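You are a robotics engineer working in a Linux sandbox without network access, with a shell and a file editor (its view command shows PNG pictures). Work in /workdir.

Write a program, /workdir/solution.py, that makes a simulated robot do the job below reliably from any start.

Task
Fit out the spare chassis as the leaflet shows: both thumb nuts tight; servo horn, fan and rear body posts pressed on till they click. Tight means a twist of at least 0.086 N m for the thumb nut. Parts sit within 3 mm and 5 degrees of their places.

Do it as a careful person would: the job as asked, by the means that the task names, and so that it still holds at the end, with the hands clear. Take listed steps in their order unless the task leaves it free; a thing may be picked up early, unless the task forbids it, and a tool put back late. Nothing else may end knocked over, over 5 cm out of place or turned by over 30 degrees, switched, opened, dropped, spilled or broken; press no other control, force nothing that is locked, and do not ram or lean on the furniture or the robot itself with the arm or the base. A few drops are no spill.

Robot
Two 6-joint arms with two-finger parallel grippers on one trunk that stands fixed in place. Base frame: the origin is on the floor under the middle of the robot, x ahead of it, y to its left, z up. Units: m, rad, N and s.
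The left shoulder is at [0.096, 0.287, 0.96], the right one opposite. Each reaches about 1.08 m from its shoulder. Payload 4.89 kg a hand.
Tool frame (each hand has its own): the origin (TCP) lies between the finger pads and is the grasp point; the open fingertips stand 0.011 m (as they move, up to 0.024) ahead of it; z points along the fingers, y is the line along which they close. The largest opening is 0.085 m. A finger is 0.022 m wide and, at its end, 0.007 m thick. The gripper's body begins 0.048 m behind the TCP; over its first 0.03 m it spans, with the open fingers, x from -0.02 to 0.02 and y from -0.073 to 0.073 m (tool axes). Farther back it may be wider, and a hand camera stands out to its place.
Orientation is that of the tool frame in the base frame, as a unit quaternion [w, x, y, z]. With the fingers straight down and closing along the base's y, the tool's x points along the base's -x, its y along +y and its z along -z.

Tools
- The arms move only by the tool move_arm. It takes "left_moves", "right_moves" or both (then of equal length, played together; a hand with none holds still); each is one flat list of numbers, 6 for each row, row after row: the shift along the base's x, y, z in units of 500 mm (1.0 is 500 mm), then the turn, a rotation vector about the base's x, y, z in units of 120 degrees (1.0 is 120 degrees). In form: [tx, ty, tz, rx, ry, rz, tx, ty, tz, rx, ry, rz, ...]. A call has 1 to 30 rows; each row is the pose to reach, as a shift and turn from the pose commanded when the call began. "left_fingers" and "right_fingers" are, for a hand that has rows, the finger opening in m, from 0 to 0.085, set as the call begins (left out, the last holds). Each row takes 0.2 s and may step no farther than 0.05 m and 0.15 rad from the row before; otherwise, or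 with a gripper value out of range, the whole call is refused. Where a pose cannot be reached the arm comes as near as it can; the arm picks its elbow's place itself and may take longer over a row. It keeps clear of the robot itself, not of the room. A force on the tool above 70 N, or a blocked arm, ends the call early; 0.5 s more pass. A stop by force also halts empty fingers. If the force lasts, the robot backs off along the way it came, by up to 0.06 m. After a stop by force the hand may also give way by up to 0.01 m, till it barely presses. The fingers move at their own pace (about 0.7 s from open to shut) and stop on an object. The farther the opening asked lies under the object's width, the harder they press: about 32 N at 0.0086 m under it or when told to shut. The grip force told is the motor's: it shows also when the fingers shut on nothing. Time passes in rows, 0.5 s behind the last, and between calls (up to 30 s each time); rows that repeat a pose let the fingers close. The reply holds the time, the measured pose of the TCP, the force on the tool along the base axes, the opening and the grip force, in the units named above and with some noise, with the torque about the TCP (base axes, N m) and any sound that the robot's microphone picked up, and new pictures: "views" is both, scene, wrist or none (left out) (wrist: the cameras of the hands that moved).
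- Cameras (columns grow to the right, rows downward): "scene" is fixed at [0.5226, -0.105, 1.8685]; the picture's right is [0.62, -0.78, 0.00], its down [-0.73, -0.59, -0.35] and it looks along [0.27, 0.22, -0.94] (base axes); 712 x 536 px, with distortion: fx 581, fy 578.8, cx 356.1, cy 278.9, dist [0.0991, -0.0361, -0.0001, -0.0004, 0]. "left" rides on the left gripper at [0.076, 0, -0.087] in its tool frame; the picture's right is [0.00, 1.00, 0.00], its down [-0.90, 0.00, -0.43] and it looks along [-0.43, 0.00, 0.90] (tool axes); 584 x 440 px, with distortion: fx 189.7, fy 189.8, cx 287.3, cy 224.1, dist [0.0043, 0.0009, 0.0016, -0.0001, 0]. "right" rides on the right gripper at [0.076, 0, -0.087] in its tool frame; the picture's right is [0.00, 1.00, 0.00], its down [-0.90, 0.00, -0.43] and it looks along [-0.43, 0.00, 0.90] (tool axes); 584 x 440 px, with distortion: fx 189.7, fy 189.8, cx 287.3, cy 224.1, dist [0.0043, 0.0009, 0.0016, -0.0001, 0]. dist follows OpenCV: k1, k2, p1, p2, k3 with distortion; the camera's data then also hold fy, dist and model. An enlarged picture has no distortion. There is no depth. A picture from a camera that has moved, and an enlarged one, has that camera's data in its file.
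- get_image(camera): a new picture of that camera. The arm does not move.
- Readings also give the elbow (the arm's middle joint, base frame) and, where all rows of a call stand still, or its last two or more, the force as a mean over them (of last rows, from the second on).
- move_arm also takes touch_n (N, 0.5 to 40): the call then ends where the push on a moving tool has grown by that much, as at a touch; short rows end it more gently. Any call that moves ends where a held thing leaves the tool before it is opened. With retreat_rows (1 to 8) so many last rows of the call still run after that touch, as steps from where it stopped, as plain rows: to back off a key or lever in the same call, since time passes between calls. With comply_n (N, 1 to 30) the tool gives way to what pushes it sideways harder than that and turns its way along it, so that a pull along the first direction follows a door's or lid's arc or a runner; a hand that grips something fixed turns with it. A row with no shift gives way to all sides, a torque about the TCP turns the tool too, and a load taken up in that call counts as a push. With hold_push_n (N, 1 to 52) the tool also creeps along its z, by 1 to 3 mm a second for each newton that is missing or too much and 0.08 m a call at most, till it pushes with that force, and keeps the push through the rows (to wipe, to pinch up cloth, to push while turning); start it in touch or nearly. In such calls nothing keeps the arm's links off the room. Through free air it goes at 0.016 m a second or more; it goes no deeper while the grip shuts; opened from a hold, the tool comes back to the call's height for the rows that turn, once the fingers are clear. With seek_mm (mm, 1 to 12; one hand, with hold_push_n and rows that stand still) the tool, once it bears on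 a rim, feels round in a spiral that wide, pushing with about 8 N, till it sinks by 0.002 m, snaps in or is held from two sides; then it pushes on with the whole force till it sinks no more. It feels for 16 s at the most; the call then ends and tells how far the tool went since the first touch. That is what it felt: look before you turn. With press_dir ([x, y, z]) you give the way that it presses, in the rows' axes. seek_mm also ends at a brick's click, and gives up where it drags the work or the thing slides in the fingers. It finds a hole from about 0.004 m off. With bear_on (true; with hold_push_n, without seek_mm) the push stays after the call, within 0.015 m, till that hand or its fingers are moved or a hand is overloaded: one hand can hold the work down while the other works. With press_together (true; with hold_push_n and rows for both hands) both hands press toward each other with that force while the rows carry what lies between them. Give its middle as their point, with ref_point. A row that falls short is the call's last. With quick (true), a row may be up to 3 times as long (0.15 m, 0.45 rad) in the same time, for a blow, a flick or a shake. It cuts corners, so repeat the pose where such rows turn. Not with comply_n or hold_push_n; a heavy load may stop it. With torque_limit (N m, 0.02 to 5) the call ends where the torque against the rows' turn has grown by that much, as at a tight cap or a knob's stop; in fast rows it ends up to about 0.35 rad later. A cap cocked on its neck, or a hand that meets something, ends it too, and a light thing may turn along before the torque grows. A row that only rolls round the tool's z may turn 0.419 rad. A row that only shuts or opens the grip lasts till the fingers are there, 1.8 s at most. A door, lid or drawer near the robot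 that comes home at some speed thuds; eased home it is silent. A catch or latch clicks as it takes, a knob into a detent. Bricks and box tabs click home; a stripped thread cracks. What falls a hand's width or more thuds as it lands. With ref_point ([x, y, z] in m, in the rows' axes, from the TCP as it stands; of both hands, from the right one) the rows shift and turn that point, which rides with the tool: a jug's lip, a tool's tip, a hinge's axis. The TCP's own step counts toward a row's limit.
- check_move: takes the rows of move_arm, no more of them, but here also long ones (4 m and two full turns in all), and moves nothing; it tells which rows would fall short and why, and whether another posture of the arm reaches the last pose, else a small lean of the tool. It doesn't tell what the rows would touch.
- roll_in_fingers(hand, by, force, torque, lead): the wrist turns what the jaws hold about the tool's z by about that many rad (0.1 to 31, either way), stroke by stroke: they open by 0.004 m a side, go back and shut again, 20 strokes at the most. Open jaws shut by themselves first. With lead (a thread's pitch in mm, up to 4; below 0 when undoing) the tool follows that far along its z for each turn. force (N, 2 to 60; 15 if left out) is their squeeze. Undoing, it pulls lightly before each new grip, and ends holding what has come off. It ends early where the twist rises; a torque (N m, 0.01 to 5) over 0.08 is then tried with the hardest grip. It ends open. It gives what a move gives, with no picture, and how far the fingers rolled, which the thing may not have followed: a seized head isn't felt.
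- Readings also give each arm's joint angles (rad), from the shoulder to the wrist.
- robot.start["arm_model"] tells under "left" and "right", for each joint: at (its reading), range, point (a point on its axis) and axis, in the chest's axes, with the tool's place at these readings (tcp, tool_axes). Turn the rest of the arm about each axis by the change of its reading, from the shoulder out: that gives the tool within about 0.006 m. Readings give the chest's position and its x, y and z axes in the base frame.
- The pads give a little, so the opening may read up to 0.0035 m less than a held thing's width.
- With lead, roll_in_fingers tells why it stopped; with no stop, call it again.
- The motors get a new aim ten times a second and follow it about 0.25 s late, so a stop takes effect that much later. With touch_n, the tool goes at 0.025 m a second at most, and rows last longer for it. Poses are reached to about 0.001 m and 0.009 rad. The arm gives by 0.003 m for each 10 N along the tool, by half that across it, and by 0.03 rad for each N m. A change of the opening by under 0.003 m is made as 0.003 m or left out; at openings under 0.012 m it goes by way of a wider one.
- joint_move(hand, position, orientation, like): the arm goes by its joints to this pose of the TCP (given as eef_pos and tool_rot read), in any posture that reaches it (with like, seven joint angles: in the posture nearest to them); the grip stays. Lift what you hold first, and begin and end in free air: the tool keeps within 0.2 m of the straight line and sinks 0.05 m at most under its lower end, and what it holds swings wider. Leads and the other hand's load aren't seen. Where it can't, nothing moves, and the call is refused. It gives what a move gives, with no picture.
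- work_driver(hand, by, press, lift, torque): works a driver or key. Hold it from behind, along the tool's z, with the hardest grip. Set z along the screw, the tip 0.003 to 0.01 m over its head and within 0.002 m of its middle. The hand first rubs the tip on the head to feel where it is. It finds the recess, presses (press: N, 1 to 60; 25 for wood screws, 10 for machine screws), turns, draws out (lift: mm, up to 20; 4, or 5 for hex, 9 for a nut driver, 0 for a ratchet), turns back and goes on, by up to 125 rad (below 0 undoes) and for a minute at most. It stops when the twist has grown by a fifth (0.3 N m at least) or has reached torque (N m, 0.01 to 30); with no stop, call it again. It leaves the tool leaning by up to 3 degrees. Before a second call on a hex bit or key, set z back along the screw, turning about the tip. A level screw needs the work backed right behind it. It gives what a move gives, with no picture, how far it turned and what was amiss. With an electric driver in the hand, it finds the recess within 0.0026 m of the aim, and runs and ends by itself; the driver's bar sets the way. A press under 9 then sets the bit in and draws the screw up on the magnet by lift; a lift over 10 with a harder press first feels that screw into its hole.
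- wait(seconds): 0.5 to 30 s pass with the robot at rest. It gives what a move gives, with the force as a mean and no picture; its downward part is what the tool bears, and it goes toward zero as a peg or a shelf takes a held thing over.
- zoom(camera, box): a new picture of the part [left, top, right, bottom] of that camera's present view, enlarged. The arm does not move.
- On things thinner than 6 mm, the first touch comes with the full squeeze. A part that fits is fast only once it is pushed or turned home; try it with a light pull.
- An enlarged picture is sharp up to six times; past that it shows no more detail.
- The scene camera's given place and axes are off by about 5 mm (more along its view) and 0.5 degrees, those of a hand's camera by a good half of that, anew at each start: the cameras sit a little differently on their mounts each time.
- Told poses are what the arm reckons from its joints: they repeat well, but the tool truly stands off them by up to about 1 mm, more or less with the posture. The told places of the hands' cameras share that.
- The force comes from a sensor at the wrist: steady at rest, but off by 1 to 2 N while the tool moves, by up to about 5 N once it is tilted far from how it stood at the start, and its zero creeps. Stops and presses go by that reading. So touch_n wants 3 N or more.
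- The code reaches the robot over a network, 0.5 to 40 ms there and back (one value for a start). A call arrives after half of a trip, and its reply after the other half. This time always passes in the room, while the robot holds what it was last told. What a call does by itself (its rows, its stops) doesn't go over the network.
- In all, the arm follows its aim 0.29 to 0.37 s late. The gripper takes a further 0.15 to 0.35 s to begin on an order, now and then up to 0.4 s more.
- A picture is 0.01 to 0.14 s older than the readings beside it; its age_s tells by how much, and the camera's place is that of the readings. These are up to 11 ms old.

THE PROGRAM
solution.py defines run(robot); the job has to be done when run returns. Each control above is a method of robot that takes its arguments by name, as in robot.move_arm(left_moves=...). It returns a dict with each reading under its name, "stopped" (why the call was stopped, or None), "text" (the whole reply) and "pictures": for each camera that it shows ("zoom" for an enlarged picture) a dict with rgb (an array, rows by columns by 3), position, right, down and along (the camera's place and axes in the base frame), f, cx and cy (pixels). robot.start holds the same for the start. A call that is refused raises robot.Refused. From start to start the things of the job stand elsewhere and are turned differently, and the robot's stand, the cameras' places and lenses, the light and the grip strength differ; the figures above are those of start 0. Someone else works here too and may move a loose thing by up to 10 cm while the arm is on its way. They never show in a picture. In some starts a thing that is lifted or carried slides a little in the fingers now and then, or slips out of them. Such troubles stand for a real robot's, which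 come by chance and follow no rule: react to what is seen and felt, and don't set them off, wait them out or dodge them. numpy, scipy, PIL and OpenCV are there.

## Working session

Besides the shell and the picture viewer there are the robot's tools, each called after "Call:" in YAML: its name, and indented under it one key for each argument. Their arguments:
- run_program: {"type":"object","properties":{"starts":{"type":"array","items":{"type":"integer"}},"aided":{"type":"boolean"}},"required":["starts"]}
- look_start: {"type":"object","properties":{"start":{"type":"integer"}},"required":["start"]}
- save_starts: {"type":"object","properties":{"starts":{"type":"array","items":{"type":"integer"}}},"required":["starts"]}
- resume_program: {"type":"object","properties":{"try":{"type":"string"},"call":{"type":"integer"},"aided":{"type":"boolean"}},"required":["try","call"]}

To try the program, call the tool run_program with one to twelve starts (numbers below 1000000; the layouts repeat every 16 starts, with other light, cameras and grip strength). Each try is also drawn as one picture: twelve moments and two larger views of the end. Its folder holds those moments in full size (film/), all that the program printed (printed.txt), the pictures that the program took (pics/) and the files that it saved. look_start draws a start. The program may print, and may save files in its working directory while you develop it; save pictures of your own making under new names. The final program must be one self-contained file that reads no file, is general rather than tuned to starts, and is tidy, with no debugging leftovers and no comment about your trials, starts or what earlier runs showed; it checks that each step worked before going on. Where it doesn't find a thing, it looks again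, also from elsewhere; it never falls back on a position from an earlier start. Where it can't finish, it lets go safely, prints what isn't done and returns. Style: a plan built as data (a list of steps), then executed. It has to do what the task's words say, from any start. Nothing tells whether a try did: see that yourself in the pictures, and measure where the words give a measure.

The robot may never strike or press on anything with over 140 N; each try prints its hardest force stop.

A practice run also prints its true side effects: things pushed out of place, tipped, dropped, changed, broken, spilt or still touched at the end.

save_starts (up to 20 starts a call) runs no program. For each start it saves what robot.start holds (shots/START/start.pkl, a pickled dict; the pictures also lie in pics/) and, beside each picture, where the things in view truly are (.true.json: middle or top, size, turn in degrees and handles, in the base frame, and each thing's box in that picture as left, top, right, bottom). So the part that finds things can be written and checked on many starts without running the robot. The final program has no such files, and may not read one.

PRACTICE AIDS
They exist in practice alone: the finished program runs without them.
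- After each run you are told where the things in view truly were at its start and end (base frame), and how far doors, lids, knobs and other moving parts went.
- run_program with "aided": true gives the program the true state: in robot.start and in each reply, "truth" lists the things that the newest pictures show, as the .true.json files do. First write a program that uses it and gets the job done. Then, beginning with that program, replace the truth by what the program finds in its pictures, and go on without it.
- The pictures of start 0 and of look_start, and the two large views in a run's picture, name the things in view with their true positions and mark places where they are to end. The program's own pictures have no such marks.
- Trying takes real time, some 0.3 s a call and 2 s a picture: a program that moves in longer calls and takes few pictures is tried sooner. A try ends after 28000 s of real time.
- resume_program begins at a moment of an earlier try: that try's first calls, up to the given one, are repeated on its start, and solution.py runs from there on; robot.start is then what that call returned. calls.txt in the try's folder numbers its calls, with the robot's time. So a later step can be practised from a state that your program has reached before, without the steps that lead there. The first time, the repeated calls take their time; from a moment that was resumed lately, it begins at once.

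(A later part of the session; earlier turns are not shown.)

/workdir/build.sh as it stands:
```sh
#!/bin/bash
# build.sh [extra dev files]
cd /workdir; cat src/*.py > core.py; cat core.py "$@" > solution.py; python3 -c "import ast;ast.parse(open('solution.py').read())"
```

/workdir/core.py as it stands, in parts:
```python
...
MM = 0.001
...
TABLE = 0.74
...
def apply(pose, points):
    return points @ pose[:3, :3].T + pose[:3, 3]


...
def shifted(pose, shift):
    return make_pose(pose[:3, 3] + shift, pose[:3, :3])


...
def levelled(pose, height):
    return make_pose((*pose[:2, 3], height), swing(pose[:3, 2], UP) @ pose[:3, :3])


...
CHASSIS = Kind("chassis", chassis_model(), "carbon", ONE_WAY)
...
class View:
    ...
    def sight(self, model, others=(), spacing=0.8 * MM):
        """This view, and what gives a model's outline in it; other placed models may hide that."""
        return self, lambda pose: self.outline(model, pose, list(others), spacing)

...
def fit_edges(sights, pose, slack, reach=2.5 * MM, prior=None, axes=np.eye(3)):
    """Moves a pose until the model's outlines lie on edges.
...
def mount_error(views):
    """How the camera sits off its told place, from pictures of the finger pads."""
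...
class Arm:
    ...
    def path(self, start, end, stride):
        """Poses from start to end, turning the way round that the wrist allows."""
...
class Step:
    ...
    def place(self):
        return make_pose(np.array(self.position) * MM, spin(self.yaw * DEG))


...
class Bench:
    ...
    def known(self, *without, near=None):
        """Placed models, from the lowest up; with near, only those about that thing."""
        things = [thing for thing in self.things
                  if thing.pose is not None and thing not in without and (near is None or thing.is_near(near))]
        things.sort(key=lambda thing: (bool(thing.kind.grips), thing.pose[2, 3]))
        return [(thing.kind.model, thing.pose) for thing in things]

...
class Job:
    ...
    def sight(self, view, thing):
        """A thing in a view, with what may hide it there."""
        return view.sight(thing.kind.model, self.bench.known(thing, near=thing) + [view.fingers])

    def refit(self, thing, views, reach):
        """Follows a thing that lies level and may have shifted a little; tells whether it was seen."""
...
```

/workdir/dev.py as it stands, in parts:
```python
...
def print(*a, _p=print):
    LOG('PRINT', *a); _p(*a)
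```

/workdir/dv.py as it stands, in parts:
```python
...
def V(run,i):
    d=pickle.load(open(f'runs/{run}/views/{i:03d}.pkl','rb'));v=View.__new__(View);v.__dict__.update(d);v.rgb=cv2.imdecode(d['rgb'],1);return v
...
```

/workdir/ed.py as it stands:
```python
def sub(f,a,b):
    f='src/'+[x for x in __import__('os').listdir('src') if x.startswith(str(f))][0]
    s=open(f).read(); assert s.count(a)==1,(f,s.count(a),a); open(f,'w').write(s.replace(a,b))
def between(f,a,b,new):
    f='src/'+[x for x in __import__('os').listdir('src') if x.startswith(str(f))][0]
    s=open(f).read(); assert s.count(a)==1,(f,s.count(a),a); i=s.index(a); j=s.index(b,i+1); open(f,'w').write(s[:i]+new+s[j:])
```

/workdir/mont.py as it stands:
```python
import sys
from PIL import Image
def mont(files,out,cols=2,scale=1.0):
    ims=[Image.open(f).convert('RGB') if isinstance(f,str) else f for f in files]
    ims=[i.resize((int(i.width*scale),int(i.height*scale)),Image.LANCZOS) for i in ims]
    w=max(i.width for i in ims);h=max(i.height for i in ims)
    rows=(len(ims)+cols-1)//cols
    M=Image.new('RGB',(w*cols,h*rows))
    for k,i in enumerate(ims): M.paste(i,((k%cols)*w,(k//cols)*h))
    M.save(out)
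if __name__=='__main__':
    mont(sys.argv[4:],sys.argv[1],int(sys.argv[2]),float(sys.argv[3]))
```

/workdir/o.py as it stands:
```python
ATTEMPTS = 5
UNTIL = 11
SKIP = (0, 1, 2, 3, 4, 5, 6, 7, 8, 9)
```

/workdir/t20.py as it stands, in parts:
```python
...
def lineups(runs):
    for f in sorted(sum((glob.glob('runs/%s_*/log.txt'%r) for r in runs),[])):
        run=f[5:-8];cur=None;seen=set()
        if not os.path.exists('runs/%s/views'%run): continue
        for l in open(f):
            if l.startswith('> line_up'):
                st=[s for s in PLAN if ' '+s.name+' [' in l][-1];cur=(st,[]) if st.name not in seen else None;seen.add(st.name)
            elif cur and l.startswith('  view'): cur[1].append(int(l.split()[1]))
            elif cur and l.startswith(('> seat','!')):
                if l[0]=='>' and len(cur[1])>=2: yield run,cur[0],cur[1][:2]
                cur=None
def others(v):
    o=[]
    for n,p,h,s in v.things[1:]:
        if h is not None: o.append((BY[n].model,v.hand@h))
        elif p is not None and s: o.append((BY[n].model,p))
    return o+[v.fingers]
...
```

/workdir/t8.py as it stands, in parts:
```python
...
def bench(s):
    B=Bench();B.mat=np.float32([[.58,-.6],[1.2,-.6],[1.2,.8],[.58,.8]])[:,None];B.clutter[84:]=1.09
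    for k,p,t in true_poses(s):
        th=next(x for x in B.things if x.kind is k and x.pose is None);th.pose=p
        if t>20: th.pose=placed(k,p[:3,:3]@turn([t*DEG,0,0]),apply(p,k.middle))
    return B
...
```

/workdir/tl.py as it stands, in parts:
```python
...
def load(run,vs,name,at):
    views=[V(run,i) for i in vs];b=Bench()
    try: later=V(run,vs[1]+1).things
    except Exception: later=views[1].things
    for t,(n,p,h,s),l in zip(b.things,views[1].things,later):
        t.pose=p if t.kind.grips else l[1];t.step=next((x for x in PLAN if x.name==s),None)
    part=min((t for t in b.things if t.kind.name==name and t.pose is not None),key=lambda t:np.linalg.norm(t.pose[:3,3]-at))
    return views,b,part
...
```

View /tmp/m.png

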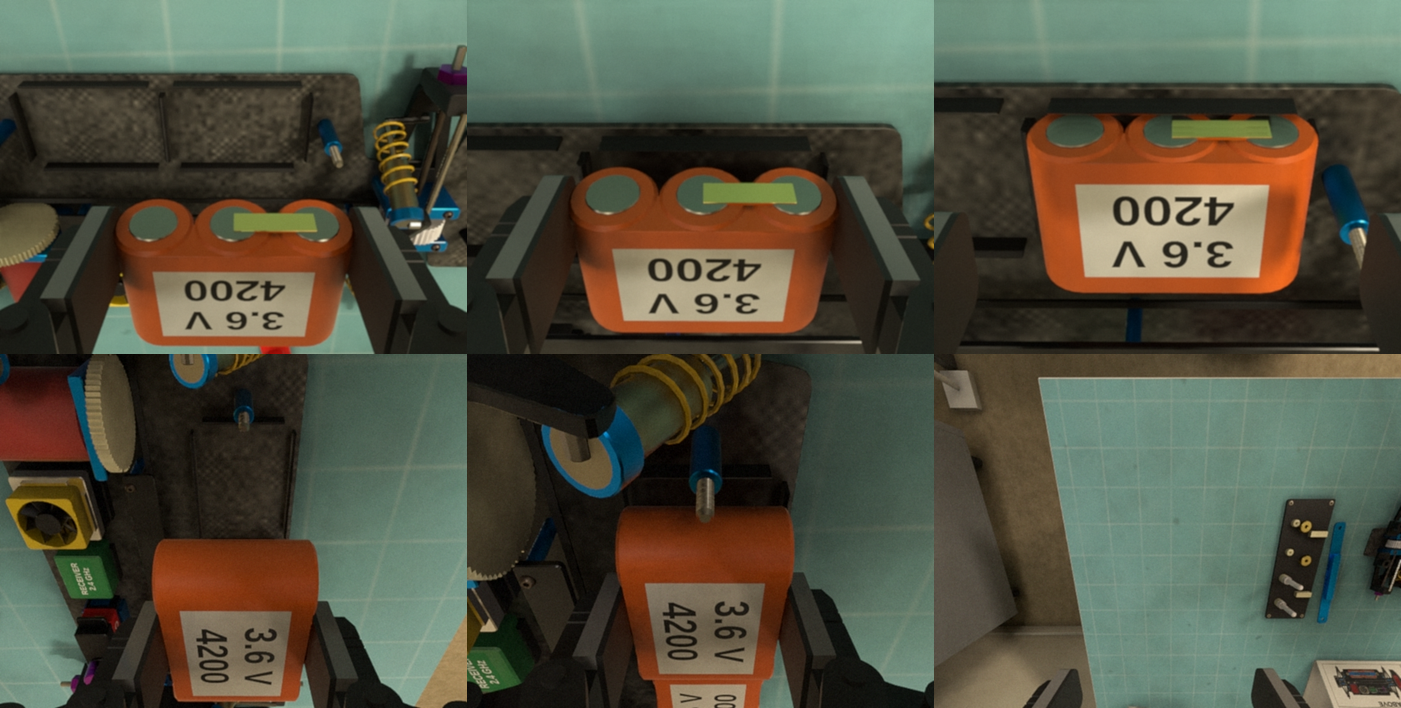

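```bash
cd /workdir && printf 'ATTEMPTS = 3\nUNTIL = 7\n' > o.py; ./build.sh dev.py o.py; sed -n 1,135p dev.py
```

```text
# ======== development harness
import pickle, time, traceback, functools, os, io
np.set_printoptions(precision=2, suppress=True, linewidth=200)
_D = dict(n=0, views=0, t0=time.time(), log=None, truth=None)
def LOG(*a):
    if _D['log'] is None: _D['log'] = open('log.txt', 'w')
    _D['log'].write(' '.join(map(str, a)) + '\n'); _D['log'].flush()
def _pp(p): return '%s T%.1f y%.1f' % ((p[:3, 3] * 1000).round(1), tilt_of(p) / DEG, np.arctan2(p[1, 0], p[0, 0]) / DEG)
_call = Arm.call
def _call2(self, control, **a):
    r = _call(self, control, **a); _D['n'] += 1; R = self.readings
    if control != 'zoom':
        o = ' '.join(str(len(v) // 6) if k.endswith('moves') else '%s=%s' % (k.replace('left_', '').replace('right_', '')[:5], np.round(v, 4).tolist() if not isinstance(v, (str, bool)) else v) for k, v in a.items() if k not in ('hand', 'press_dir'))
        if control != 'wait' or r or R.get('sound'):
            LOG('  #%d %.0fs %s %s -> %s L%.0f F%s Mz%.2f w%.1f g%.0f' % (_D['n'], R['t'], control[:4], o, (self.pose[:3, 3] * 1000).round(1), lean_of(self.pose) / DEG,
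                self.force.round(1), R[self.name + '_moment'][2], self.width * 1000, R[self.name + '_grasp_force']), 'TOUCH' if r and 'as much as was asked' in r else r or '',
                ' | '.join(l for l in R['text'].split('\n') if l and not l.startswith(('t:', 'left_', 'right_', 'chest', 'left joints', 'right joints', 'stopped in row'))))
    return r
Arm.call = _call2
_look = Arm.look
def _look2(self, *a, **k):
    v = _look(self, *a, **k); v.index = _D['views']; _D['views'] += 1
    d = dict(v.__dict__); d['rgb'] = cv2.imencode('.png', v.rgb)[1]; d['truth'] = self.readings.get('truth'); d['call'] = _D['n']
    d['things'] = [(t.kind.name, t.pose, t.held, t.step and t.step.name) for t in _D['job'].bench.things]
    os.makedirs('views', exist_ok=True); pickle.dump(d, open('views/%03d.pkl' % v.index, 'wb'))
    LOG('  view %d zoom %.1f' % (v.index, v.focal / 190))
    return v
Arm.look = _look2
def _show(x):
    if isinstance(x, Thing): return x.kind.name
    if isinstance(x, Step): return x.name
    if isinstance(x, Arm): return x.name
    if isinstance(x, Kind): return x.name
    if isinstance(x, View): return 'v%d' % x.index
    if isinstance(x, Route): return '%s c%.1f lean %.0f/%.0f w%.0f/%.0f/%.0f' % (x.arm.name, x.cost, lean_of(x.source @ x.grasp) / DEG, lean_of(x.target @ x.grasp) / DEG, x.width / MM, x.opening / MM, x.release / MM)
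    if isinstance(x, np.ndarray) and x.shape == (4, 4): return _pp(x)
    if isinstance(x, (float, np.floating)): return '%.3g' % x
    if isinstance(x, (bool, np.bool_, int, str)) or x is None: return str(x)
    if isinstance(x, tuple): return ' '.join(map(_show, x))
    return ''
def _trace(f, before=False):
    @functools.wraps(f)
    def g(*a, **k):
        if before: LOG('>', f.__name__, *map(_show, a))
        t = time.process_time()
        try: r = f(*a, **k)
        except Trouble as e:
            LOG('!', f.__name__, e); raise
        if not before or r is not None: LOG('=', f.__name__, *map(_show, a), '->', _show(r), '[%.0fs]' % (time.process_time() - t) if time.process_time() - t > 2 else '')
        return r
    return g
for _n in [n for n in vars(Job) if callable(getattr(Job, n)) and n not in ('__init__', 'go', 'sight', 'height_left', 'follow_held', 'follow_chassis', 'refit', 'guesses', 'sits', 'still_held', 'is_fast', 'shows_in_hand', 'touch_down', 'stroke_start', 'views_of', 'let_go', 'park', 'carry', 'learn_held')]:
    setattr(Job, _n, _trace(getattr(Job, _n), True))
Bench.route = _trace(Bench.route); Bench.place_aside = _trace(Bench.place_aside); locate = _trace(locate); mount_error = _trace(mount_error)
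_mt = Bench.matches
def _mt2(self, thing, views, tumbled=False):
    t = time.process_time(); r = _mt(self, thing, views, tumbled)
    LOG('  matches', thing.kind.name, 'tumbled' * tumbled, ' | '.join('%.2f %s' % (q, _pp(p)) for q, p in r[:2]), '[%.0fs]' % (time.process_time() - t)); return r
Bench.matches = _mt2
_fe = fit_edges
def fit_edges(sights, pose, *a, **k):
    p, s = _fe(sights, pose, *a, **k)
    import sys
    who = sys._getframe(1).f_code.co_name
    if who not in ('<listcomp>', 'refine', 'mount_error', 'follow_held', '<genexpr>'):
        ax = k.get('axes', np.eye(3))
        L = sys._getframe(1).f_locals; name = (L.get('thing') or L.get('part')).kind.name
        LOG('  fit %s %s share %.2f d%s r%s -> %s' % (who, name, s, ((p - pose)[:3, 3] @ ax * 1000).round(2), (turn_vector(p[:3, :3] @ pose[:3, :3].T) @ ax / DEG).round(2), _pp(p)))
    _D['shares'].append(s)
    return p, s
_D['shares'] = []
_fh = Job.follow_held
def _fh2(self, view, part):
    _D['shares'] = []
    h = part.held; s = _fh(self, view, part); g = part.held
    LOG('  held %s share %.2f/%.2f d%s r%s' % (part.kind.name, _D['shares'][0], max(_D['shares'][1:]), ((g - h)[:3, 3] * 1000).round(2), (turn_vector(g[:3, :3] @ h[:3, :3].T) / DEG).round(2))); return s
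Job.follow_held = _fh2
_cf = Job.confirm
def _cf2(self, part, step, height=0.0, leeway=1.0):
    _D['shares'] = []
    try: _cf(self, part, step, height, leeway)
    finally:
        d, a = part.kind.gap(part.pose, raised(self.bench.place_of(step), height)); LOG('  confirmed', step.name, 'shares', np.round(_D['shares'][1:3], 2), 'off %.1f %.1f' % (d / MM, a / DEG))
Job.confirm = _cf2
_hl = Job.height_left
def _hl2(self, *a):
    r = _hl(self, *a)
    if _D.get('left') != round(r * 1000, 1): LOG('  left %.1f' % (r * 1000))
    _D['left'] = round(r * 1000, 1); return r
Job.height_left = _hl2
def _save(job, tag):
    st = dict(n=_D['n'], views=_D['views'], active=job.active and job.active.name, mat=job.bench.mat, clutter=job.bench.clutter, shown_free=job.bench.shown_free,
              job={k: v for k, v in vars(job).items() if k not in ('readings', 'arms', 'bench', 'active')},
              things=[{k: (v.name if k == 'step' and v else v) for k, v in vars(t).items() if k != 'kind'} for t in job.bench.things],
              arms={n: {k: v for k, v in vars(a).items() if k not in ('robot', 'readings')} for n, a in job.arms.items()},
              readings={k: v for k, v in job.readings.items() if k != 'pictures'})
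    os.makedirs('states', exist_ok=True); pickle.dump(st, open('states/%s.pkl' % tag, 'wb')); LOG('STATE', tag, 'call', _D['n'])
def _load(robot, path):
    st = pickle.load(open(path, 'rb')); job = Job(type('R', (), dict(start=dict(st['readings'], pictures={n: d['lens'] for n, d in st['arms'].items()})))); job.__dict__.update(st['job'])
    for n, d in st['arms'].items():
        a = job.arms[n]; a.__dict__.update(d); a.robot = robot
    job.active = job.arms.get(st['active']); job.bench.mat, job.bench.clutter = st['mat'], st['clutter']; job.bench.shown_free = st.get('shown_free', st['clutter'] < TABLE + 0.1)
    for t, d in zip(job.bench.things, st['things']):
        t.__dict__.update(d); t.step = next((s for s in PLAN if s.name == d['step']), None)
    _D.update(n=st['n'], views=st['views']); return job
_KINDS = {'spare chassis': CHASSIS, 'saddle pack': PACK, 'battery strap': STRAP, 'steering servo': SERVO, 'radio receiver': RECEIVER, 'speed control': CONTROL, 'foam bumper': BUMPER, 'bumper plate': PLATE, 'thumb nut': NUT, 'body post': POST, 'servo horn': HORN, 'cooling fan': FAN}
def _verdict(truth):
    T = [t for t in truth if t['name'] in _KINDS]
    c = next(t for t in T if t['name'] == 'spare chassis'); R = spin(c['yaw'] * DEG)
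    C = make_pose(np.array(c['centre']) * [1, 1, 0] + UP * TABLE + R @ [0.016, 0, 0], R); out = []
    for step in PLAN:
        P = C @ step.place if step.base is CHASSIS else C @ next(s for s in PLAN if s.kind is step.base).place @ step.place
        m = apply(P, step.kind.middle); t = min((t for t in T if _KINDS[t['name']] is step.kind), key=lambda t: np.linalg.norm(t['centre'] - m), default=None)
        if t is None: out.append(step.name + ' ?'); continue
        d = (t['centre'] - m) @ R * 1000; n = len(step.kind.symmetries); a = (t['yaw'] - np.arctan2(P[1, 0], P[0, 0]) / DEG + 180 / n) % (360 / n) - 180 / n
        out.append('%s%s %s y%.0f T%.0f' % ('**' if np.linalg.norm(d) > 2.5 or t['tilt'] > 3 or (n < 9 and abs(a) > 3) else '', step.name.split()[-1], ','.join('%.0f' % x for x in d), a * (n < 9), t['tilt']))
    return '; '.join(out)
RESUME, UNTIL, SKIP = None, 99, ()
def run(robot):
    failed = []
    try:
        if RESUME:
            job = _D['job'] = _load(robot, '/workdir/runs/%s/states/%d.pkl' % RESUME)
        else:
            job = _D['job'] = Job(robot); job.survey()
        for i, step in enumerate(PLAN):
            if (RESUME[1] if RESUME else 0) <= i < UNTIL and i not in SKIP and len(failed) < 2:
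                _save(job, i)
                try: job.carry_out(step)
                except Trouble: failed.append(step.name); job.finish()
        _save(job, min(UNTIL, 14))
        job.finish()
        if job.readings.get('truth') is not None:
```

Call:
run_program:
  starts: [101,102,104,96]

```text
start 101: the program ran to its end; ended at 683 s after 405 calls; force stops 0; side effects: none; picture: runs/039_start101/film.png
truly, at the start (base frame, m): spare chassis middle [0.788, 0.293, 0.776], turned -91.0 degrees; saddle pack middle [0.803, -0.118, 0.751], turned -135.0 degrees; saddle pack middle [0.788, -0.229, 0.751], turned -10.0 degrees; battery strap middle [0.842, 0.066, 0.746], turned -174.0 degrees; steering servo middle [0.783, 0.642, 0.76], turned -110.0 degrees; radio receiver middle [0.977, 0.48, 0.748], turned -144.0 degrees; speed control middle [1.002, -0.006, 0.75], turned 59.0 degrees; foam bumper middle [0.986, 0.594, 0.751], turned -141.0 degrees; bumper plate middle [0.959, 0.342, 0.746], turned -169.0 degrees; thumb nut middle [0.759, -0.005, 0.751], turned -87.0 degrees; body post middle [0.842, -0.02, 0.779], turned -90.0 degrees; thumb nut middle [0.811, 0.008, 0.751], turned -91.0 degrees; body post middle [0.886, -0.02, 0.779], turned -90.0 degrees; servo horn middle [0.745, 0.51, 0.761], turned -90.0 degrees; cooling fan middle [0.953, 0.197, 0.746], turned -177.0 degrees
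truly, at the end (base frame, m): spare chassis middle [0.788, 0.293, 0.776], turned -91.0 degrees; saddle pack middle [0.803, -0.118, 0.751], turned -135.0 degrees; saddle pack middle [0.741, 0.242, 0.754], turned -92.0 degrees; battery strap middle [0.842, 0.066, 0.746], turned -174.0 degrees; steering servo middle [0.835, 0.342, 0.763], turned -92.0 degrees; radio receiver middle [0.833, 0.291, 0.751], turned -92.0 degrees; speed control middle [0.832, 0.244, 0.753], turned 88.0 degrees; foam bumper middle [0.986, 0.594, 0.751], turned -141.0 degrees; bumper plate middle [0.959, 0.342, 0.746], turned -169.0 degrees; thumb nut middle [0.759, -0.005, 0.751], turned -87.0 degrees; body post middle [0.842, -0.02, 0.779], turned -90.0 degrees; thumb nut middle [0.811, 0.008, 0.751], turned -91.0 degrees; body post middle [0.886, -0.02, 0.779], turned -90.0 degrees; servo horn middle [0.827, 0.352, 0.785], turned -92.0 degrees; cooling fan middle [0.832, 0.244, 0.767], turned 179.0 degrees
At the front battery pack: the chassis is not where it was.
At the front battery pack: the chassis is not where it was.
At the front battery pack: the chassis is not where it was.
failed ['front battery pack'] real 873 cpu 183 robot 683 calls 405

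start 102: the program ran to its end; ended at 616 s after 373 calls; force stops 0; side effects: none; picture: runs/039_start102/film.png
truly, at the start (base frame, m): spare chassis middle [0.665, 0.255, 0.776], turned -81.0 degrees; saddle pack middle [0.891, -0.097, 0.751], turned 157.0 degrees; saddle pack middle [0.659, -0.052, 0.751], turned -43.0 degrees; battery strap middle [0.96, -0.196, 0.746], turned -154.0 degrees; steering servo middle [0.975, 0.479, 0.76], turned -141.0 degrees; radio receiver middle [0.855, 0.343, 0.748], turned 80.0 degrees; speed control middle [0.888, 0.283, 0.75], turned -118.0 degrees; foam bumper middle [0.939, 0.694, 0.751], turned -23.0 degrees; bumper plate middle [0.941, 0.395, 0.746], turned 159.0 degrees; thumb nut middle [0.754, -0.02, 0.76], turned -90.0 degrees; body post middle [0.842, -0.02, 0.779], turned -90.0 degrees; thumb nut middle [0.787, 0.012, 0.751], turned -92.0 degrees; body post middle [0.886, -0.02, 0.779], turned -90.0 degrees; servo horn middle [0.745, 0.51, 0.761], turned -90.0 degrees; cooling fan middle [1.024, -0.001, 0.746], turned -99.0 degrees
truly, at the end (base frame, m): spare chassis middle [0.665, 0.255, 0.776], turned -81.0 degrees; saddle pack middle [0.628, 0.196, 0.754], turned -81.0 degrees; saddle pack middle [0.617, 0.269, 0.754], turned -81.0 degrees; battery strap middle [0.96, -0.196, 0.746], turned -154.0 degrees; steering servo middle [0.703, 0.311, 0.763], turned -81.0 degrees; radio receiver middle [0.71, 0.261, 0.751], turned -81.0 degrees; speed control middle [0.718, 0.214, 0.753], turned 99.0 degrees; foam bumper middle [0.939, 0.694, 0.751], turned -23.0 degrees; bumper plate middle [0.941, 0.395, 0.746], turned 159.0 degrees; thumb nut middle [0.754, -0.02, 0.76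], turned -90.0 degrees; body post middle [0.842, -0.02, 0.779], turned -90.0 degrees; thumb nut middle [0.787, 0.012, 0.751], turned -92.0 degrees; body post middle [0.886, -0.02, 0.779], turned -90.0 degrees; servo horn middle [0.693, 0.32, 0.785], turned -81.0 degrees; cooling fan middle [0.718, 0.214, 0.767], turned 99.0 degrees
At the rear battery pack: the chassis is not where it was.
At the rear battery pack: the chassis is not where it was.
failed [] real 791 cpu 150 robot 616 calls 373

start 104: the program ran to its end; ended at 588 s after 360 calls; force stops 0; side effects: none; picture: runs/039_start104/film.png
truly, at the start (base frame, m): spare chassis middle [0.725, 0.067, 0.776], turned -94.0 degrees; saddle pack middle [0.742, -0.365, 0.751], turned 8.0 degrees; saddle pack middle [0.879, -0.045, 0.751], turned 108.0 degrees; battery strap middle [0.717, -0.177, 0.756], turned -177.0 degrees; steering servo middle [0.858, 0.415, 0.76], turned 144.0 degrees; radio receiver middle [1.005, 0.249, 0.748], turned 75.0 degrees; speed control middle [0.913, 0.098, 0.75], turned 145.0 degrees; foam bumper middle [0.782, 0.455, 0.751], turned -174.0 degrees; bumper plate middle [0.945, 0.488, 0.746], turned -84.0 degrees; thumb nut middle [0.754, -0.22, 0.76], turned -90.0 degrees; body post middle [0.842, -0.22, 0.779], turned -90.0 degrees; thumb nut middle [0.809, -0.216, 0.755], turned -86.0 degrees; body post middle [0.886, -0.22, 0.779], turned -90.0 degrees; servo horn middle [0.745, 0.31, 0.761], turned -90.0 degrees; cooling fan middle [0.902, -0.306, 0.746], turned 84.0 degrees
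truly, at the end (base frame, m): spare chassis middle [0.725, 0.067, 0.776], turned -94.0 degrees; saddle pack middle [0.68, 0.09, 0.754], turned 86.0 degrees; saddle pack middle [0.675, 0.018, 0.754], turned -94.0 degrees; battery strap middle [0.717, -0.177, 0.756], turned -177.0 degrees; steering servo middle [0.773, 0.114, 0.763], turned -94.0 degrees; radio receiver middle [0.77, 0.063, 0.751], turned 87.0 degrees; speed control middle [0.766, 0.015, 0.753], turned 86.0 degrees; foam bumper middle [0.782, 0.455, 0.751], turned -174.0 degrees; bumper plate middle [0.945, 0.488, 0.746], turned -84.0 degrees; thumb nut middle [0.754, -0.22, 0.76], turned -90.0 degrees; body post middle [0.842, -0.22, 0.779], turned -90.0 degrees; thumb nut middle [0.809, -0.216, 0.755], turned -86.0 degrees; body post middle [0.886, -0.22, 0.779], turned -90.0 degrees; servo horn middle [0.765, 0.124, 0.785], turned -94.0 degrees; cooling fan middle [0.766, 0.015, 0.767], turned 176.0 degrees
At the steering servo: the left arm did not arrive (stopped in row 20 (left hand): the held thing left the tool; the commanded pose is now the measured one).
At the front battery pack: the chassis is not where it was.
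failed [] real 789 cpu 174 robot 588 calls 360

start 96: the program ran to its end; ended at 765 s after 436 calls; force stops 0; side effects: none; picture: runs/039_start96/film.png
truly, at the start (base frame, m): spare chassis middle [0.712, 0.206, 0.776], turned -76.0 degrees; saddle pack middle [0.904, -0.254, 0.751], turned 92.0 degrees; saddle pack middle [0.834, -0.181, 0.751], turned 89.0 degrees; battery strap middle [0.767, -0.035, 0.762], turned -1.0 degrees; steering servo middle [0.819, 0.563, 0.76], turned -142.0 degrees; radio receiver middle [0.899, 0.199, 0.748], turned -107.0 degrees; speed control middle [0.984, 0.419, 0.75], turned 82.0 degrees; foam bumper middle [1.033, 0.528, 0.751], turned -138.0 degrees; bumper plate middle [0.711, 0.556, 0.746], turned -98.0 degrees; thumb nut middle [0.754, -0.07, 0.76], turned -90.0 degrees; body post middle [0.842, -0.07, 0.779], turned -90.0 degrees; thumb nut middle [0.798, -0.07, 0.76], turned -90.0 degrees; body post middle [0.886, -0.07, 0.779], turned -90.0 degrees; servo horn middle [0.745, 0.46, 0.761], turned -90.0 degrees; cooling fan middle [0.896, -0.137, 0.746], turned 62.0 degrees
truly, at the end (base frame, m): spare chassis middle [0.712, 0.206, 0.776], turned -76.0 degrees; saddle pack middle [0.662, 0.214, 0.754], turned -76.0 degrees; saddle pack middle [0.859, 0.171, 0.751], turned 105.0 degrees; battery strap middle [0.767, -0.035, 0.762], turned -1.0 degrees; steering servo middle [0.744, 0.265, 0.763], turned -76.0 degrees; radio receiver middle [0.756, 0.216, 0.751], turned 105.0 degrees; speed control middle [0.768, 0.169, 0.753], turned -76.0 degrees; foam bumper middle [1.033, 0.528, 0.751], turned -138.0 degrees; bumper plate middle [0.711, 0.556, 0.746], turned -98.0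 degrees; thumb nut middle [0.754, -0.07, 0.76], turned -90.0 degrees; body post middle [0.842, -0.07, 0.779], turned -90.0 degrees; thumb nut middle [0.798, -0.07, 0.76], turned -90.0 degrees; body post middle [0.886, -0.07, 0.779], turned -90.0 degrees; servo horn middle [0.733, 0.272, 0.785], turned -76.0 degrees; cooling fan middle [0.768, 0.169, 0.767], turned 104.0 degrees
At the front battery pack: the chassis is not where it was.
At the rear battery pack: the chassis is not where it was.
At the rear battery pack: the chassis is not where it was.
At the rear battery pack: the chassis is not where it was.
failed ['rear battery pack'] real 946 cpu 199 robot 765 calls 436
```

```bash
cd /workdir && for s in 101 102 104 96; do echo "== $s"; awk '/^> line_up/{p=1} /^> seat|^! line_up/{if(p)print; p=0} p' runs/039_start$s/log.txt | grep "line_up\|chassis share\|view" | grep -A9 "> line_up.*pack" | cut -c1-150 | head -44; done
```

```text
== 101
> line_up  left battery pack front battery pack [0. 0. 0.] T0.0 y180.0
  view 73 zoom 2.8
  fit refit chassis share 0.63 d[-0.65  0.54  0.08] r[0.   0.   0.19] -> [788.9 276.9 740. ] T0.0 y-91.4
  view 74 zoom 3.2
  fit refit chassis share 0.48 d[-0.12 -0.15  0.26] r[-0.02  0.01 -0.02] -> [788.8 276.8 740.2] T0.0 y-91.4
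  fit refit chassis share 0.49 d[-0.13 -0.11  0.19] r[-0.01  0.01 -0.02] -> [788.8 276.8 740.1] T0.0 y-91.4
! line_up the chassis is not where it was
> line_up  left battery pack front battery pack [0. 0. 0.] T0.0 y180.0
  view 82 zoom 2.9
  fit refit chassis share 0.59 d[-0.17 -0.35 -0.83] r[-0.   -0.05  0.18] -> [788.9 276.2 740.4] T0.0 y-91.1
  view 83 zoom 3.1
  fit refit chassis share 0.47 d[-0.08  0.77  0.16] r[-0.02  0.02 -0.31] -> [788.8 277.  740.6] T0.0 y-91.5
  fit refit chassis share 0.48 d[-0.08  0.78  0.16] r[-0.02  0.02 -0.31] -> [788.8 277.  740.6] T0.0 y-91.5
! line_up the chassis is not where it was
> line_up  left battery pack front battery pack [0. 0. 0.] T0.0 y180.0
  view 91 zoom 2.9
  fit refit chassis share 0.57 d[-0.84 -0.36 -0.12] r[ 0.   -0.02  0.28] -> [788.8 276.2 740.5] T0.0 y-91.1
  view 92 zoom 3.1
  fit refit chassis share 0.48 d[-0.01  0.87  0.16] r[-0.01  0.02 -0.24] -> [788.8 277.1 740.6] T0.0 y-91.4
  fit refit chassis share 0.48 d[-0.01  0.87  0.16] r[-0.01  0.02 -0.24] -> [788.8 277.1 740.6] T0.0 y-91.4
! line_up the chassis is not where it was
> line_up  left battery pack rear battery pack [0. 0. 0.] T0.0 y0.0
  view 100 zoom 3.1
  fit refit chassis share 0.73 d[-0.65 -0.43  0.25] r[-0.03 -0.01 -0.16] -> [789.  276.3 740.6] T0.0 y-91.6
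  view 101 zoom 3.2
  fit refit chassis share 0.51 d[-0.07  0.08  0.07] r[ 0.   -0.   -0.01] -> [788.9 276.3 740.7] T0.0 y-91.6
== 102
> line_up  left battery pack front battery pack [0. 0. 0.] T0.0 y0.0
  view 67 zoom 2.8
  fit refit chassis share 0.88 d[ 0.14 -0.18 -0.13] r[-0.01  0.   -0.04] -> [668.1 238.6 740. ] T0.0 y-81.3
  view 68 zoom 2.8
  fit refit chassis share 0.57 d[ 0.08 -0.22 -0.1 ] r[0.01 0.   0.14] -> [668.2 238.4 739.9] T0.0 y-81.1
> line_up  right battery pack rear battery pack [0. 0. 0.] T0.0 y-180.0
  view 74 zoom 2.9
  fit refit chassis share 0.77 d[-0.25  3.18 -0.41] r[ 0.   -0.    0.14] -> [667.9 239.8 739.6] T0.0 y-81.1
  view 75 zoom 3.0
  fit refit chassis share 0.50 d[0.31 0.01 0.24] r[-0.01 -0.01 -0.38] -> [668.2 239.8 739.8] T0.0 y-81.5
  fit refit chassis share 0.50 d[0.31 0.01 0.23] r[-0.01 -0.01 -0.38] -> [668.2 239.8 739.8] T0.0 y-81.5
! line_up the chassis is not where it was
> line_up  right battery pack rear battery pack [0. 0. 0.] T0.0 y180.0
  view 83 zoom 2.9
  fit refit chassis share 0.78 d[ 0.39  0.78 -0.08] r[-0.03  0.01 -0.15] -> [668.3 239.9 739.7] T0.0 y-81.3
  view 84 zoom 3.0
  fit refit chassis share 0.44 d[-0.04 -0.11  0.56] r[-0.01 -0.   -0.15] -> [668.2 239.8 740.2] T0.0 y-81.4
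  fit refit chassis share 0.46 d[ 0.01 -0.11  0.57] r[-0.01 -0.01 -0.18] -> [668.3 239.8 740.2] T0.0 y-81.5
! line_up the chassis is not where it was
> line_up  right battery pack rear battery pack [0. 0. 0.] T0.0 y-180.0
  view 92 zoom 3.1
  fit refit chassis share 0.83 d[ 0.7   0.81 -0.28] r[ 0.01 -0.02 -0.35] -> [668.4 239.8 739.8] T0.0 y-81.4
  view 93 zoom 3.0
  fit refit chassis share 0.59 d[-0.12 -0.1   0.21] r[-0.01 -0.01  0.02] -> [668.2 239.7 740. ] T0.0 y-81.4
== 104
> line_up  right battery pack front battery pack [0. 0. 0.] T0.0 y180.0
  view 74 zoom 3.0
  fit refit chassis share 0.60 d[ 0.72 -1.27  0.14] r[ 0.   -0.    0.42] -> [724.5  49.5 740. ] T0.0 y-93.6
  view 75 zoom 3.2
  fit refit chassis share 0.36 d[-0.25 -0.01 -0.2 ] r[-0.01 -0.03 -0.07] -> [724.2  49.5 739.8] T0.0 y-93.7
  fit refit chassis share 0.37 d[-0.27 -0.01 -0.17] r[-0.01 -0.03 -0.07] -> [724.2  49.5 739.8] T0.0 y-93.7
! line_up the chassis is not where it was
> line_up  right battery pack front battery pack [0. 0. 0.] T0.0 y180.0
  view 83 zoom 3.0
  fit refit chassis share 0.60 d[ 0.71  0.36 -0.42] r[0.12 0.01 0.38] -> [724.1  49.6 739.9] T0.0 y-93.7
  view 84 zoom 3.3
  fit refit chassis share 0.52 d[ 0.01  0.66 -0.2 ] r[-0.05 -0.   -0.26] -> [724.1  50.3 739.7] T0.0 y-93.9
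> line_up  right battery pack rear battery pack [0. 0. 0.] T0.0 y180.0
  view 90 zoom 3.0
  fit refit chassis share 0.76 d[ 0.31  0.15 -0.52] r[-0.    0.01  0.04] -> [724.1  50.7 739.5] T0.0 y-94.0
  view 91 zoom 3.2
  fit refit chassis share 0.49 d[-0.12 -0.02 -0.08] r[-0.01  0.01  0.09] -> [724.   50.7 739.4] T0.0 y-93.9
  fit refit chassis share 0.51 d[-0.08 -0.02 -0.1 ] r[-0.01  0.02  0.05] -> [724.   50.7 739.4] T0.0 y-94.0
== 96
> line_up  right battery pack front battery pack [0. 0. 0.] T0.0 y180.0
  view 75 zoom 2.7
  fit refit chassis share 0.77 d[ 0.75 -0.48 -0.42] r[-0.01 -0.08  0.33] -> [715.9 190.5 738.8] T0.0 y-75.6
  view 76 zoom 2.7
  fit refit chassis share 0.46 d[-0.15 -0.1   0.36] r[-0.01 -0.   -0.02] -> [715.8 190.4 739.2] T0.0 y-75.7
  fit refit chassis share 0.46 d[-0.15 -0.1   0.36] r[-0.01 -0.   -0.01] -> [715.8 190.4 739.2] T0.0 y-75.7
! line_up the chassis is not where it was
> line_up  left battery pack front battery pack [0. 0. 0.] T0.0 y-0.0
  view 84 zoom 2.7
  fit refit chassis share 0.81 d[-0.16 -0.58 -0.33] r[0.09 0.04 0.05] -> [716.7 189.3 739.8] T0.0 y-75.8
  view 85 zoom 2.7
  fit refit chassis share 0.57 d[ 0.09 -0.02  0.03] r[0.02 0.02 0.03] -> [716.8 189.2 739.8] T0.0 y-75.8
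> line_up  right battery pack rear battery pack [0. 0. 0.] T0.0 y-180.0
  view 91 zoom 2.7
  fit refit chassis share 0.74 d[-1.47  1.55 -0.8 ] r[-0.01  0.02  0.27] -> [715.5 190.7 739.1] T0.0 y-75.4
  view 92 zoom 2.7
  fit refit chassis share 0.49 d[ 0.11  0.1  -0.07] r[-0.01 -0.   -0.21] -> [715.6 190.8 739. ] T0.0 y-75.6
  fit refit chassis share 0.48 d[ 0.09  0.08 -0.06] r[-0.01 -0.   -0.18] -> [715.6 190.8 739. ] T0.0 y-75.6
! line_up the chassis is not where it was
> line_up  left battery pack rear battery pack [0. 0. 0.] T0.0 y0.0
  view 100 zoom 2.7
  fit refit chassis share 0.75 d[ 0.19 -0.92 -0.32] r[0.11 0.03 0.1 ] -> [717.1 189.1 739.8] T0.0 y-75.8
  view 101 zoom 2.7
  fit refit chassis share 0.48 d[-0.14  0.26  0.07] r[-0.03 -0.02 -0.05] -> [717.  189.4 739.9] T0.0 y-75.8
  fit refit chassis share 0.50 d[-0.17  0.42  0.15] r[-0.04 -0.02 -0.11] -> [716.9 189.5 740. ] T0.0 y-75.9
! line_up the chassis is not where it was
> line_up  left battery pack rear battery pack [0. 0. 0.] T0.0 y0.0
  view 109 zoom 2.9
  fit refit chassis share 0.63 d[ 0.02 -0.47 -0.49] r[ 0.03 -0.   -0.02] -> [717.1 189.5 739.7] T0.0 y-75.9
  view 110 zoom 2.7
  fit refit chassis share 0.46 d[-0.11 -0.14 -0.1 ] r[-0.    0.01  0.11] -> [717.  189.4 739.6] T0.0 y-75.8
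  fit refit chassis share 0.48 d[-0.13 -0.07 -0.07] r[-0.    0.01  0.12] -> [716.9 189.5 739.6] T0.0 y-75.8
! line_up the chassis is not where it was
```

```bash
cd /workdir && export OMP_NUM_THREADS=1 && python - <<'E'
from ed import *
between(70,"    def sight(self, view, thing):","    def refit(",'''    def sight(self, view, thing):
        """A thing in a view, with what may hide it there: its neighbours, the fingers and what they held."""
        loads = [other for other in self.bench.things if other.held is not None and other is not thing]
        in_hand = [(load.kind.model, view.hand @ load.held) for load in loads] + [view.fingers]
        return view.sight(thing.kind.model, self.bench.known(thing, *loads, near=thing) + in_hand)

''')
E
./build.sh; cat > t28.py <<'E'
from dv import *
import re,collections,core,os
exec(open('t20.py').read().split("def fit(")[0].split("import re,collections,core,os")[1])
def fit(vs,p,reach):
    return fit_edges([v.sight(CHASSIS.model,others(v)) for v in vs],p,(3,3,.3,.05,.05,1),reach*MM,levelled(p,TABLE))
out=[];rng=np.random.default_rng(0)
for run,st,(i,j) in lineups(sys.argv[2:]):
    a,b=V(run,i),V(run,j);p0=a.things[0][1]
    p1,s1=fit([a],p0,3);s2=fit([b],p1,3)[1];p3,s3=fit([a,b],p1,3)
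    wrong=[]
    for _ in range(1):
        an=rng.uniform(0,6.28);d=rng.uniform(8,25)*MM;q=shifted(p3,np.array([np.cos(an),np.sin(an),0])*d)
        for vs in ([a],[a,b]):
            p,s=fit(vs,q,8);wrong.append(s if np.linalg.norm(apply(p,st.place[:3,3])-apply(p3,st.place[:3,3]))>2*MM else 0)
    out.append((run,st.name,s1,s2,s3,*wrong))
pickle.dump(out,open(sys.argv[1],'wb'))
E
sed -i "s/if l\[0\]=='>' and len(cur\[1\])>=2/if len(cur[1])>=2/" t20.py
ls -d runs/*/views | sed 's/_start.*//' | uniq -c; (timeout 560 python t28.py /tmp/a.pkl 039 034 035 & timeout 560 python t28.py /tmp/b.pkl 032; wait)
python - <<'E'
import pickle,numpy as np,os
O=sum((pickle.load(open(f,'rb')) for f in ('/tmp/a.pkl','/tmp/b.pkl') if os.path.exists(f)),[])
for n in dict.fromkeys(o[1] for o in O):
    A=np.array([o[2:] for o in O if o[1]==n]);print('%-24s %2d'%(n,len(A)),*['%.2f/%.2f'%(A[:,k].min(),np.median(A[:,k])) for k in range(3)],' wrong max %.2f %.2f'%tuple(A[:,3:].max(0)))
E
```

```text
      1 runs/012
      1 runs/013
      1 runs/014
      1 runs/015
      1 runs/017
      1 runs/018
      1 runs/019
      1 runs/020
      1 runs/021
      1 runs/022
      1 runs/023
      2 runs/025
      6 runs/026
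     12 runs/027
     12 runs/028
     12 runs/029
      2 runs/030
      6 runs/031
     12 runs/032
      1 runs/034
      1 runs/035
      4 runs/036
      4 runs/037
      4 runs/039
steering servo           17 0.51/0.66 0.68/0.81 0.54/0.67  wrong max 0.36 0.43
servo horn               18 0.74/0.81 0.70/0.78 0.66/0.78  wrong max 0.50 0.48
speed control            18 0.61/0.71 0.58/0.74 0.55/0.62  wrong max 0.55 0.42
receiver                 18 0.51/0.78 0.68/0.85 0.51/0.67  wrong max 0.65 0.61
fan                      16 0.66/0.80 0.58/0.81 0.63/0.72  wrong max 0.61 0.56
front battery pack       15 0.60/0.77 0.64/0.81 0.53/0.66  wrong max 0.64 0.58
rear battery pack        16 0.71/0.79 0.65/0.74 0.57/0.67  wrong max 0.64 0.60
battery strap            12 0.70/0.81 0.64/0.71 0.64/0.73  wrong max 0.74 0.75
front thumb nut          12 0.58/0.70 0.53/0.69 0.54/0.67  wrong max 0.38 0.30
rear thumb nut           12 0.70/0.84 0.62/0.87 0.60/0.85  wrong max 0.48 0.47
foam bumper              11 0.42/0.83 0.41/0.84 0.41/0.83  wrong max 0.59 0.59
bumper plate             12 0.67/0.74 0.68/0.73 0.68/0.72  wrong max 0.44 0.48
motor side body post     12 0.76/0.85 0.74/0.85 0.70/0.82  wrong max 0.51 0.34
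battery side body post   11 0.79/0.83 0.77/0.85 0.72/0.82  wrong max 0.54 0.49
```

```bash
cd /workdir && python - <<'E'
import glob,re,collections,numpy as np,pickle,os
D=collections.defaultdict(list)
for f in sorted(glob.glob('runs/0[23]*_*/log.txt')):
    run=f[5:-8]
    if int(run[:3])<28: continue
    ctx=''
    for l in open(f):
        if l.startswith('> '): ctx=l.split()[1]
        m=re.match(r'  fit (\w+) (.*) share ([\d.]+)',l)
        if m and not (ctx=='line_up' and int(run[:3])>33): D[(m[1],ctx if m[1]=='refit' else '',m[2])].append((float(m[3]),run))
        m=re.match(r'= mount_error.* ([\d.]+) *(\[.*)?$',l.rstrip())
        if m: D[('cal','','')].append((float(m[1]),run))
        m=re.match(r'  held (.*) share ([\d.]+)/([\d.]+)',l)
        if m: D[('held','',m[1])].append((max(float(m[2]),float(m[3])-.1),run))
        m=re.match(r'= inspect +(.*?) (True |False )?-> ([\d.]+)',l)
        if m: D[('inspect','',m[1])].append((float(m[3]),run))
for k in sorted(D):
    v=sorted(D[k]);a=np.array([x[0] for x in v])
    print('%-42s n%4d low'%(' '.join(k),len(a)),a[:6].round(2),'p10 %.2f med %.2f'%(np.percentile(a,10),np.median(a)),v[0][1])
O=sum((pickle.load(open(f,'rb')) for f in ('/tmp/a.pkl','/tmp/b.pkl')),[])
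print([o for o in O if min(o[2:4])<.55])
E
```

```text
cal                                        n 116 low [0.96 0.96 0.96 0.96 0.96 0.97] p10 0.97 med 0.99 036_start1
held  battery pack                         n 189 low [0.38 0.46 0.65 0.73 0.78 0.8 ] p10 0.87 med 0.94 032_start71
held  battery strap                        n  75 low [0.6  0.6  0.61 0.62 0.63 0.69] p10 0.69 med 0.79 029_start59
held  body post                            n 138 low [0.59 0.62 0.62 0.64 0.66 0.66] p10 0.70 med 0.79 032_start75
held  bumper plate                         n  79 low [0.46 0.47 0.48 0.49 0.5  0.5 ] p10 0.55 med 0.81 028_start48
held  fan                                  n 146 low [0.6  0.6  0.62 0.63 0.65 0.69] p10 0.74 med 0.83 036_start2
held  foam bumper                          n 180 low [0.07 0.15 0.16 0.16 0.18 0.19] p10 0.65 med 0.86 032_start70
held  receiver                             n 117 low [0.72 0.73 0.73 0.75 0.76 0.77] p10 0.81 med 0.92 036_start2
held  servo horn                           n 134 low [0.71 0.72 0.72 0.73 0.73 0.74] p10 0.78 med 0.87 035_start83
held  speed control                        n 114 low [0.83 0.86 0.87 0.88 0.89 0.89] p10 0.94 med 0.97 029_start63
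held  steering servo                       n  86 low [0.82 0.82 0.82 0.83 0.83 0.84] p10 0.84 med 0.88 028_start49
held  thumb nut                            n 154 low [0.61 0.62 0.62 0.63 0.66 0.66] p10 0.71 med 0.81 032_start70
inspect  battery pack                      n 186 low [0.   0.44 0.55 0.59 0.65 0.68] p10 0.86 med 0.93 032_start66
inspect  battery strap                     n  72 low [0.58 0.64 0.64 0.65 0.65 0.66] p10 0.68 med 0.81 028_start41
inspect  body post                         n 195 low [0.05 0.48 0.48 0.53 0.57 0.6 ] p10 0.90 med 0.94 032_start74
inspect  bumper plate                      n  61 low [0.76 0.8  0.8  0.8  0.8  0.81] p10 0.82 med 0.92 028_start49
inspect  fan                               n 153 low [0.   0.21 0.72 0.78 0.78 0.78] p10 0.82 med 0.93 028_start37
inspect  foam bumper                       n 155 low [0.17 0.25 0.64 0.65 0.66 0.78] p10 0.98 med 1.07 028_start49
inspect  receiver                          n  76 low [0.9  0.9  0.9  0.92 0.93 0.95] p10 0.97 med 1.04 028_start40
inspect  servo horn                        n  45 low [0.89 0.91 0.92 0.93 0.93 0.94] p10 0.93 med 0.97 029_start62
inspect  speed control                     n  84 low [0.21 0.32 0.33 0.33 0.33 0.35] p10 0.36 med 0.90 028_start50
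inspect  steering servo                    n  58 low [0.14 0.74 0.78 0.81 0.81 0.81] p10 0.81 med 0.90 039_start104
inspect  thumb nut                         n 169 low [0.   0.23 0.28 0.3  0.34 0.37] p10 0.85 med 1.01 028_start49
learn_held  battery pack                   n 105 low [0.45 0.57 0.75 0.82 0.82 0.83] p10 0.85 med 0.88 032_start70
learn_held  battery strap                  n  38 low [0.49 0.52 0.54 0.56 0.59 0.6 ] p10 0.58 med 0.72 029_start54
learn_held  body post                      n  69 low [0.33 0.48 0.52 0.54 0.65 0.65] p10 0.68 med 0.82 028_start53
learn_held  bumper plate                   n  39 low [0.72 0.74 0.75 0.76 0.78 0.78] p10 0.78 med 0.84 032_start67
learn_held  fan                            n  83 low [0.53 0.64 0.66 0.78 0.8  0.84] p10 0.87 med 0.96 032_start75
learn_held  receiver                       n  70 low [0.61 0.71 0.74 0.79 0.83 0.84] p10 0.86 med 0.96 036_start1
learn_held  servo horn                     n  42 low [0.77 0.8  0.83 0.86 0.88 0.9 ] p10 0.88 med 0.94 039_start102
learn_held  speed control                  n  61 low [0.5  0.55 0.65 0.67 0.69 0.75] p10 0.76 med 0.91 029_start61
learn_held  steering servo                 n  43 low [0.51 0.58 0.62 0.62 0.64 0.65] p10 0.64 med 0.71 032_start79
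learn_held  thumb nut                      n  77 low [0.27 0.57 0.67 0.68 0.7  0.72] p10 0.75 med 0.91 029_start63
pick  battery pack                         n 112 low [0.   0.   0.   0.05 0.7  0.79] p10 0.88 med 0.93 028_start53
pick  battery strap                        n  41 low [0.36 0.48 0.48 0.5  0.52 0.53] p10 0.52 med 0.69 028_start36
pick  body post                            n  69 low [0.8  0.81 0.81 0.81 0.83 0.83] p10 0.83 med 0.90 028_start53
pick  bumper plate                         n  41 low [0.26 0.75 0.78 0.79 0.8  0.8 ] p10 0.80 med 0.85 029_start62
pick  fan                                  n  84 low [0.   0.6  0.74 0.81 0.85 0.88] p10 0.89 med 1.00 028_start37
pick  foam bumper                          n 136 low [0.53 0.66 0.69 0.7  0.7  0.71] p10 0.76 med 0.94 037_start3
pick  receiver                             n  71 low [0.   0.92 0.94 0.94 0.96 0.96] p10 0.97 med 1.00 029_start57
pick  servo horn                           n  42 low [0.89 0.89 0.91 0.91 0.91 0.91] p10 0.91 med 0.94 028_start48
pick  speed control                        n  64 low [0.   0.4  0.54 0.62 0.68 0.75] p10 0.81 med 0.97 032_start80
pick  steering servo                       n  43 low [0.79 0.81 0.82 0.82 0.82 0.82] p10 0.82 med 0.87 035_start83
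pick  thumb nut                            n  82 low [0.01 0.04 0.87 0.87 0.9  0.91] p10 0.91 med 0.94 029_start68
refit calibrate chassis                    n  58 low [0.63 0.66 0.67 0.69 0.71 0.72] p10 0.73 med 0.81 029_start62
refit confirm chassis                      n 664 low [0.35 0.37 0.48 0.48 0.5  0.51] p10 0.68 med 0.79 028_start41
refit firm_stroke chassis                  n  28 low [0.65 0.66 0.67 0.73 0.77 0.79] p10 0.71 med 0.86 032_start65
refit inspect chassis                      n 570 low [0. 0. 0. 0. 0. 0.] p10 0.00 med 0.76 028_start35
refit inspect narrow stand                 n 241 low [0. 0. 0. 0. 0. 0.] p10 0.00 med 0.64 028_start35
refit inspect wide stand                   n 594 low [0. 0. 0. 0. 0. 0.] p10 0.45 med 0.81 028_start35
refit line_up chassis                      n1073 low [0.14 0.18 0.4  0.41 0.42 0.52] p10 0.67 med 0.79 028_start36
refit line_up speed control                n  82 low [0.71 0.71 0.74 0.75 0.75 0.76] p10 0.77 med 0.86 028_start41
refit line_up steering servo               n  78 low [0.52 0.6  0.62 0.62 0.62 0.63] p10 0.65 med 0.81 028_start49
refit overview chassis                     n  18 low [0.66 0.68 0.71 0.71 0.72 0.72] p10 0.70 med 0.78 032_start79
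refit reach_for_nut chassis                n 200 low [0.56 0.61 0.62 0.63 0.64 0.65] p10 0.71 med 0.81 029_start62
[('035_start83', 'receiver', np.float64(0.5120350109409191), np.float64(0.9421965317919075), np.float64(0.6177156177156177), np.float64(0.40437158469945356), np.float64(0.5352664576802508)), ('039_start101', 'steering servo', np.float64(0.5094509450945095), np.float64(0.7507987220447284), np.float64(0.5561312607944733), np.float64(0.1851063829787234), np.float64(0.1939018580276322)), ('032_start67', 'foam bumper', np.float64(0.4191343963553531), np.float64(0.41226993865030676), np.float64(0.41415929203539825), np.float64(0.34121274409044194), np.float64(0.3119072708113804)), ('032_start70', 'steering servo', np.float64(0.5379000561482313), np.float64(0.6863691194209891), np.float64(0.5361930294906166), 0, 0), ('032_start74', 'front thumb nut', np.float64(0.6182287188306105), np.float64(0.5337763012181617), np.float64(0.5746519443110898), np.float64(0.19429097605893186), np.float64(0.2422293676312969))]
```

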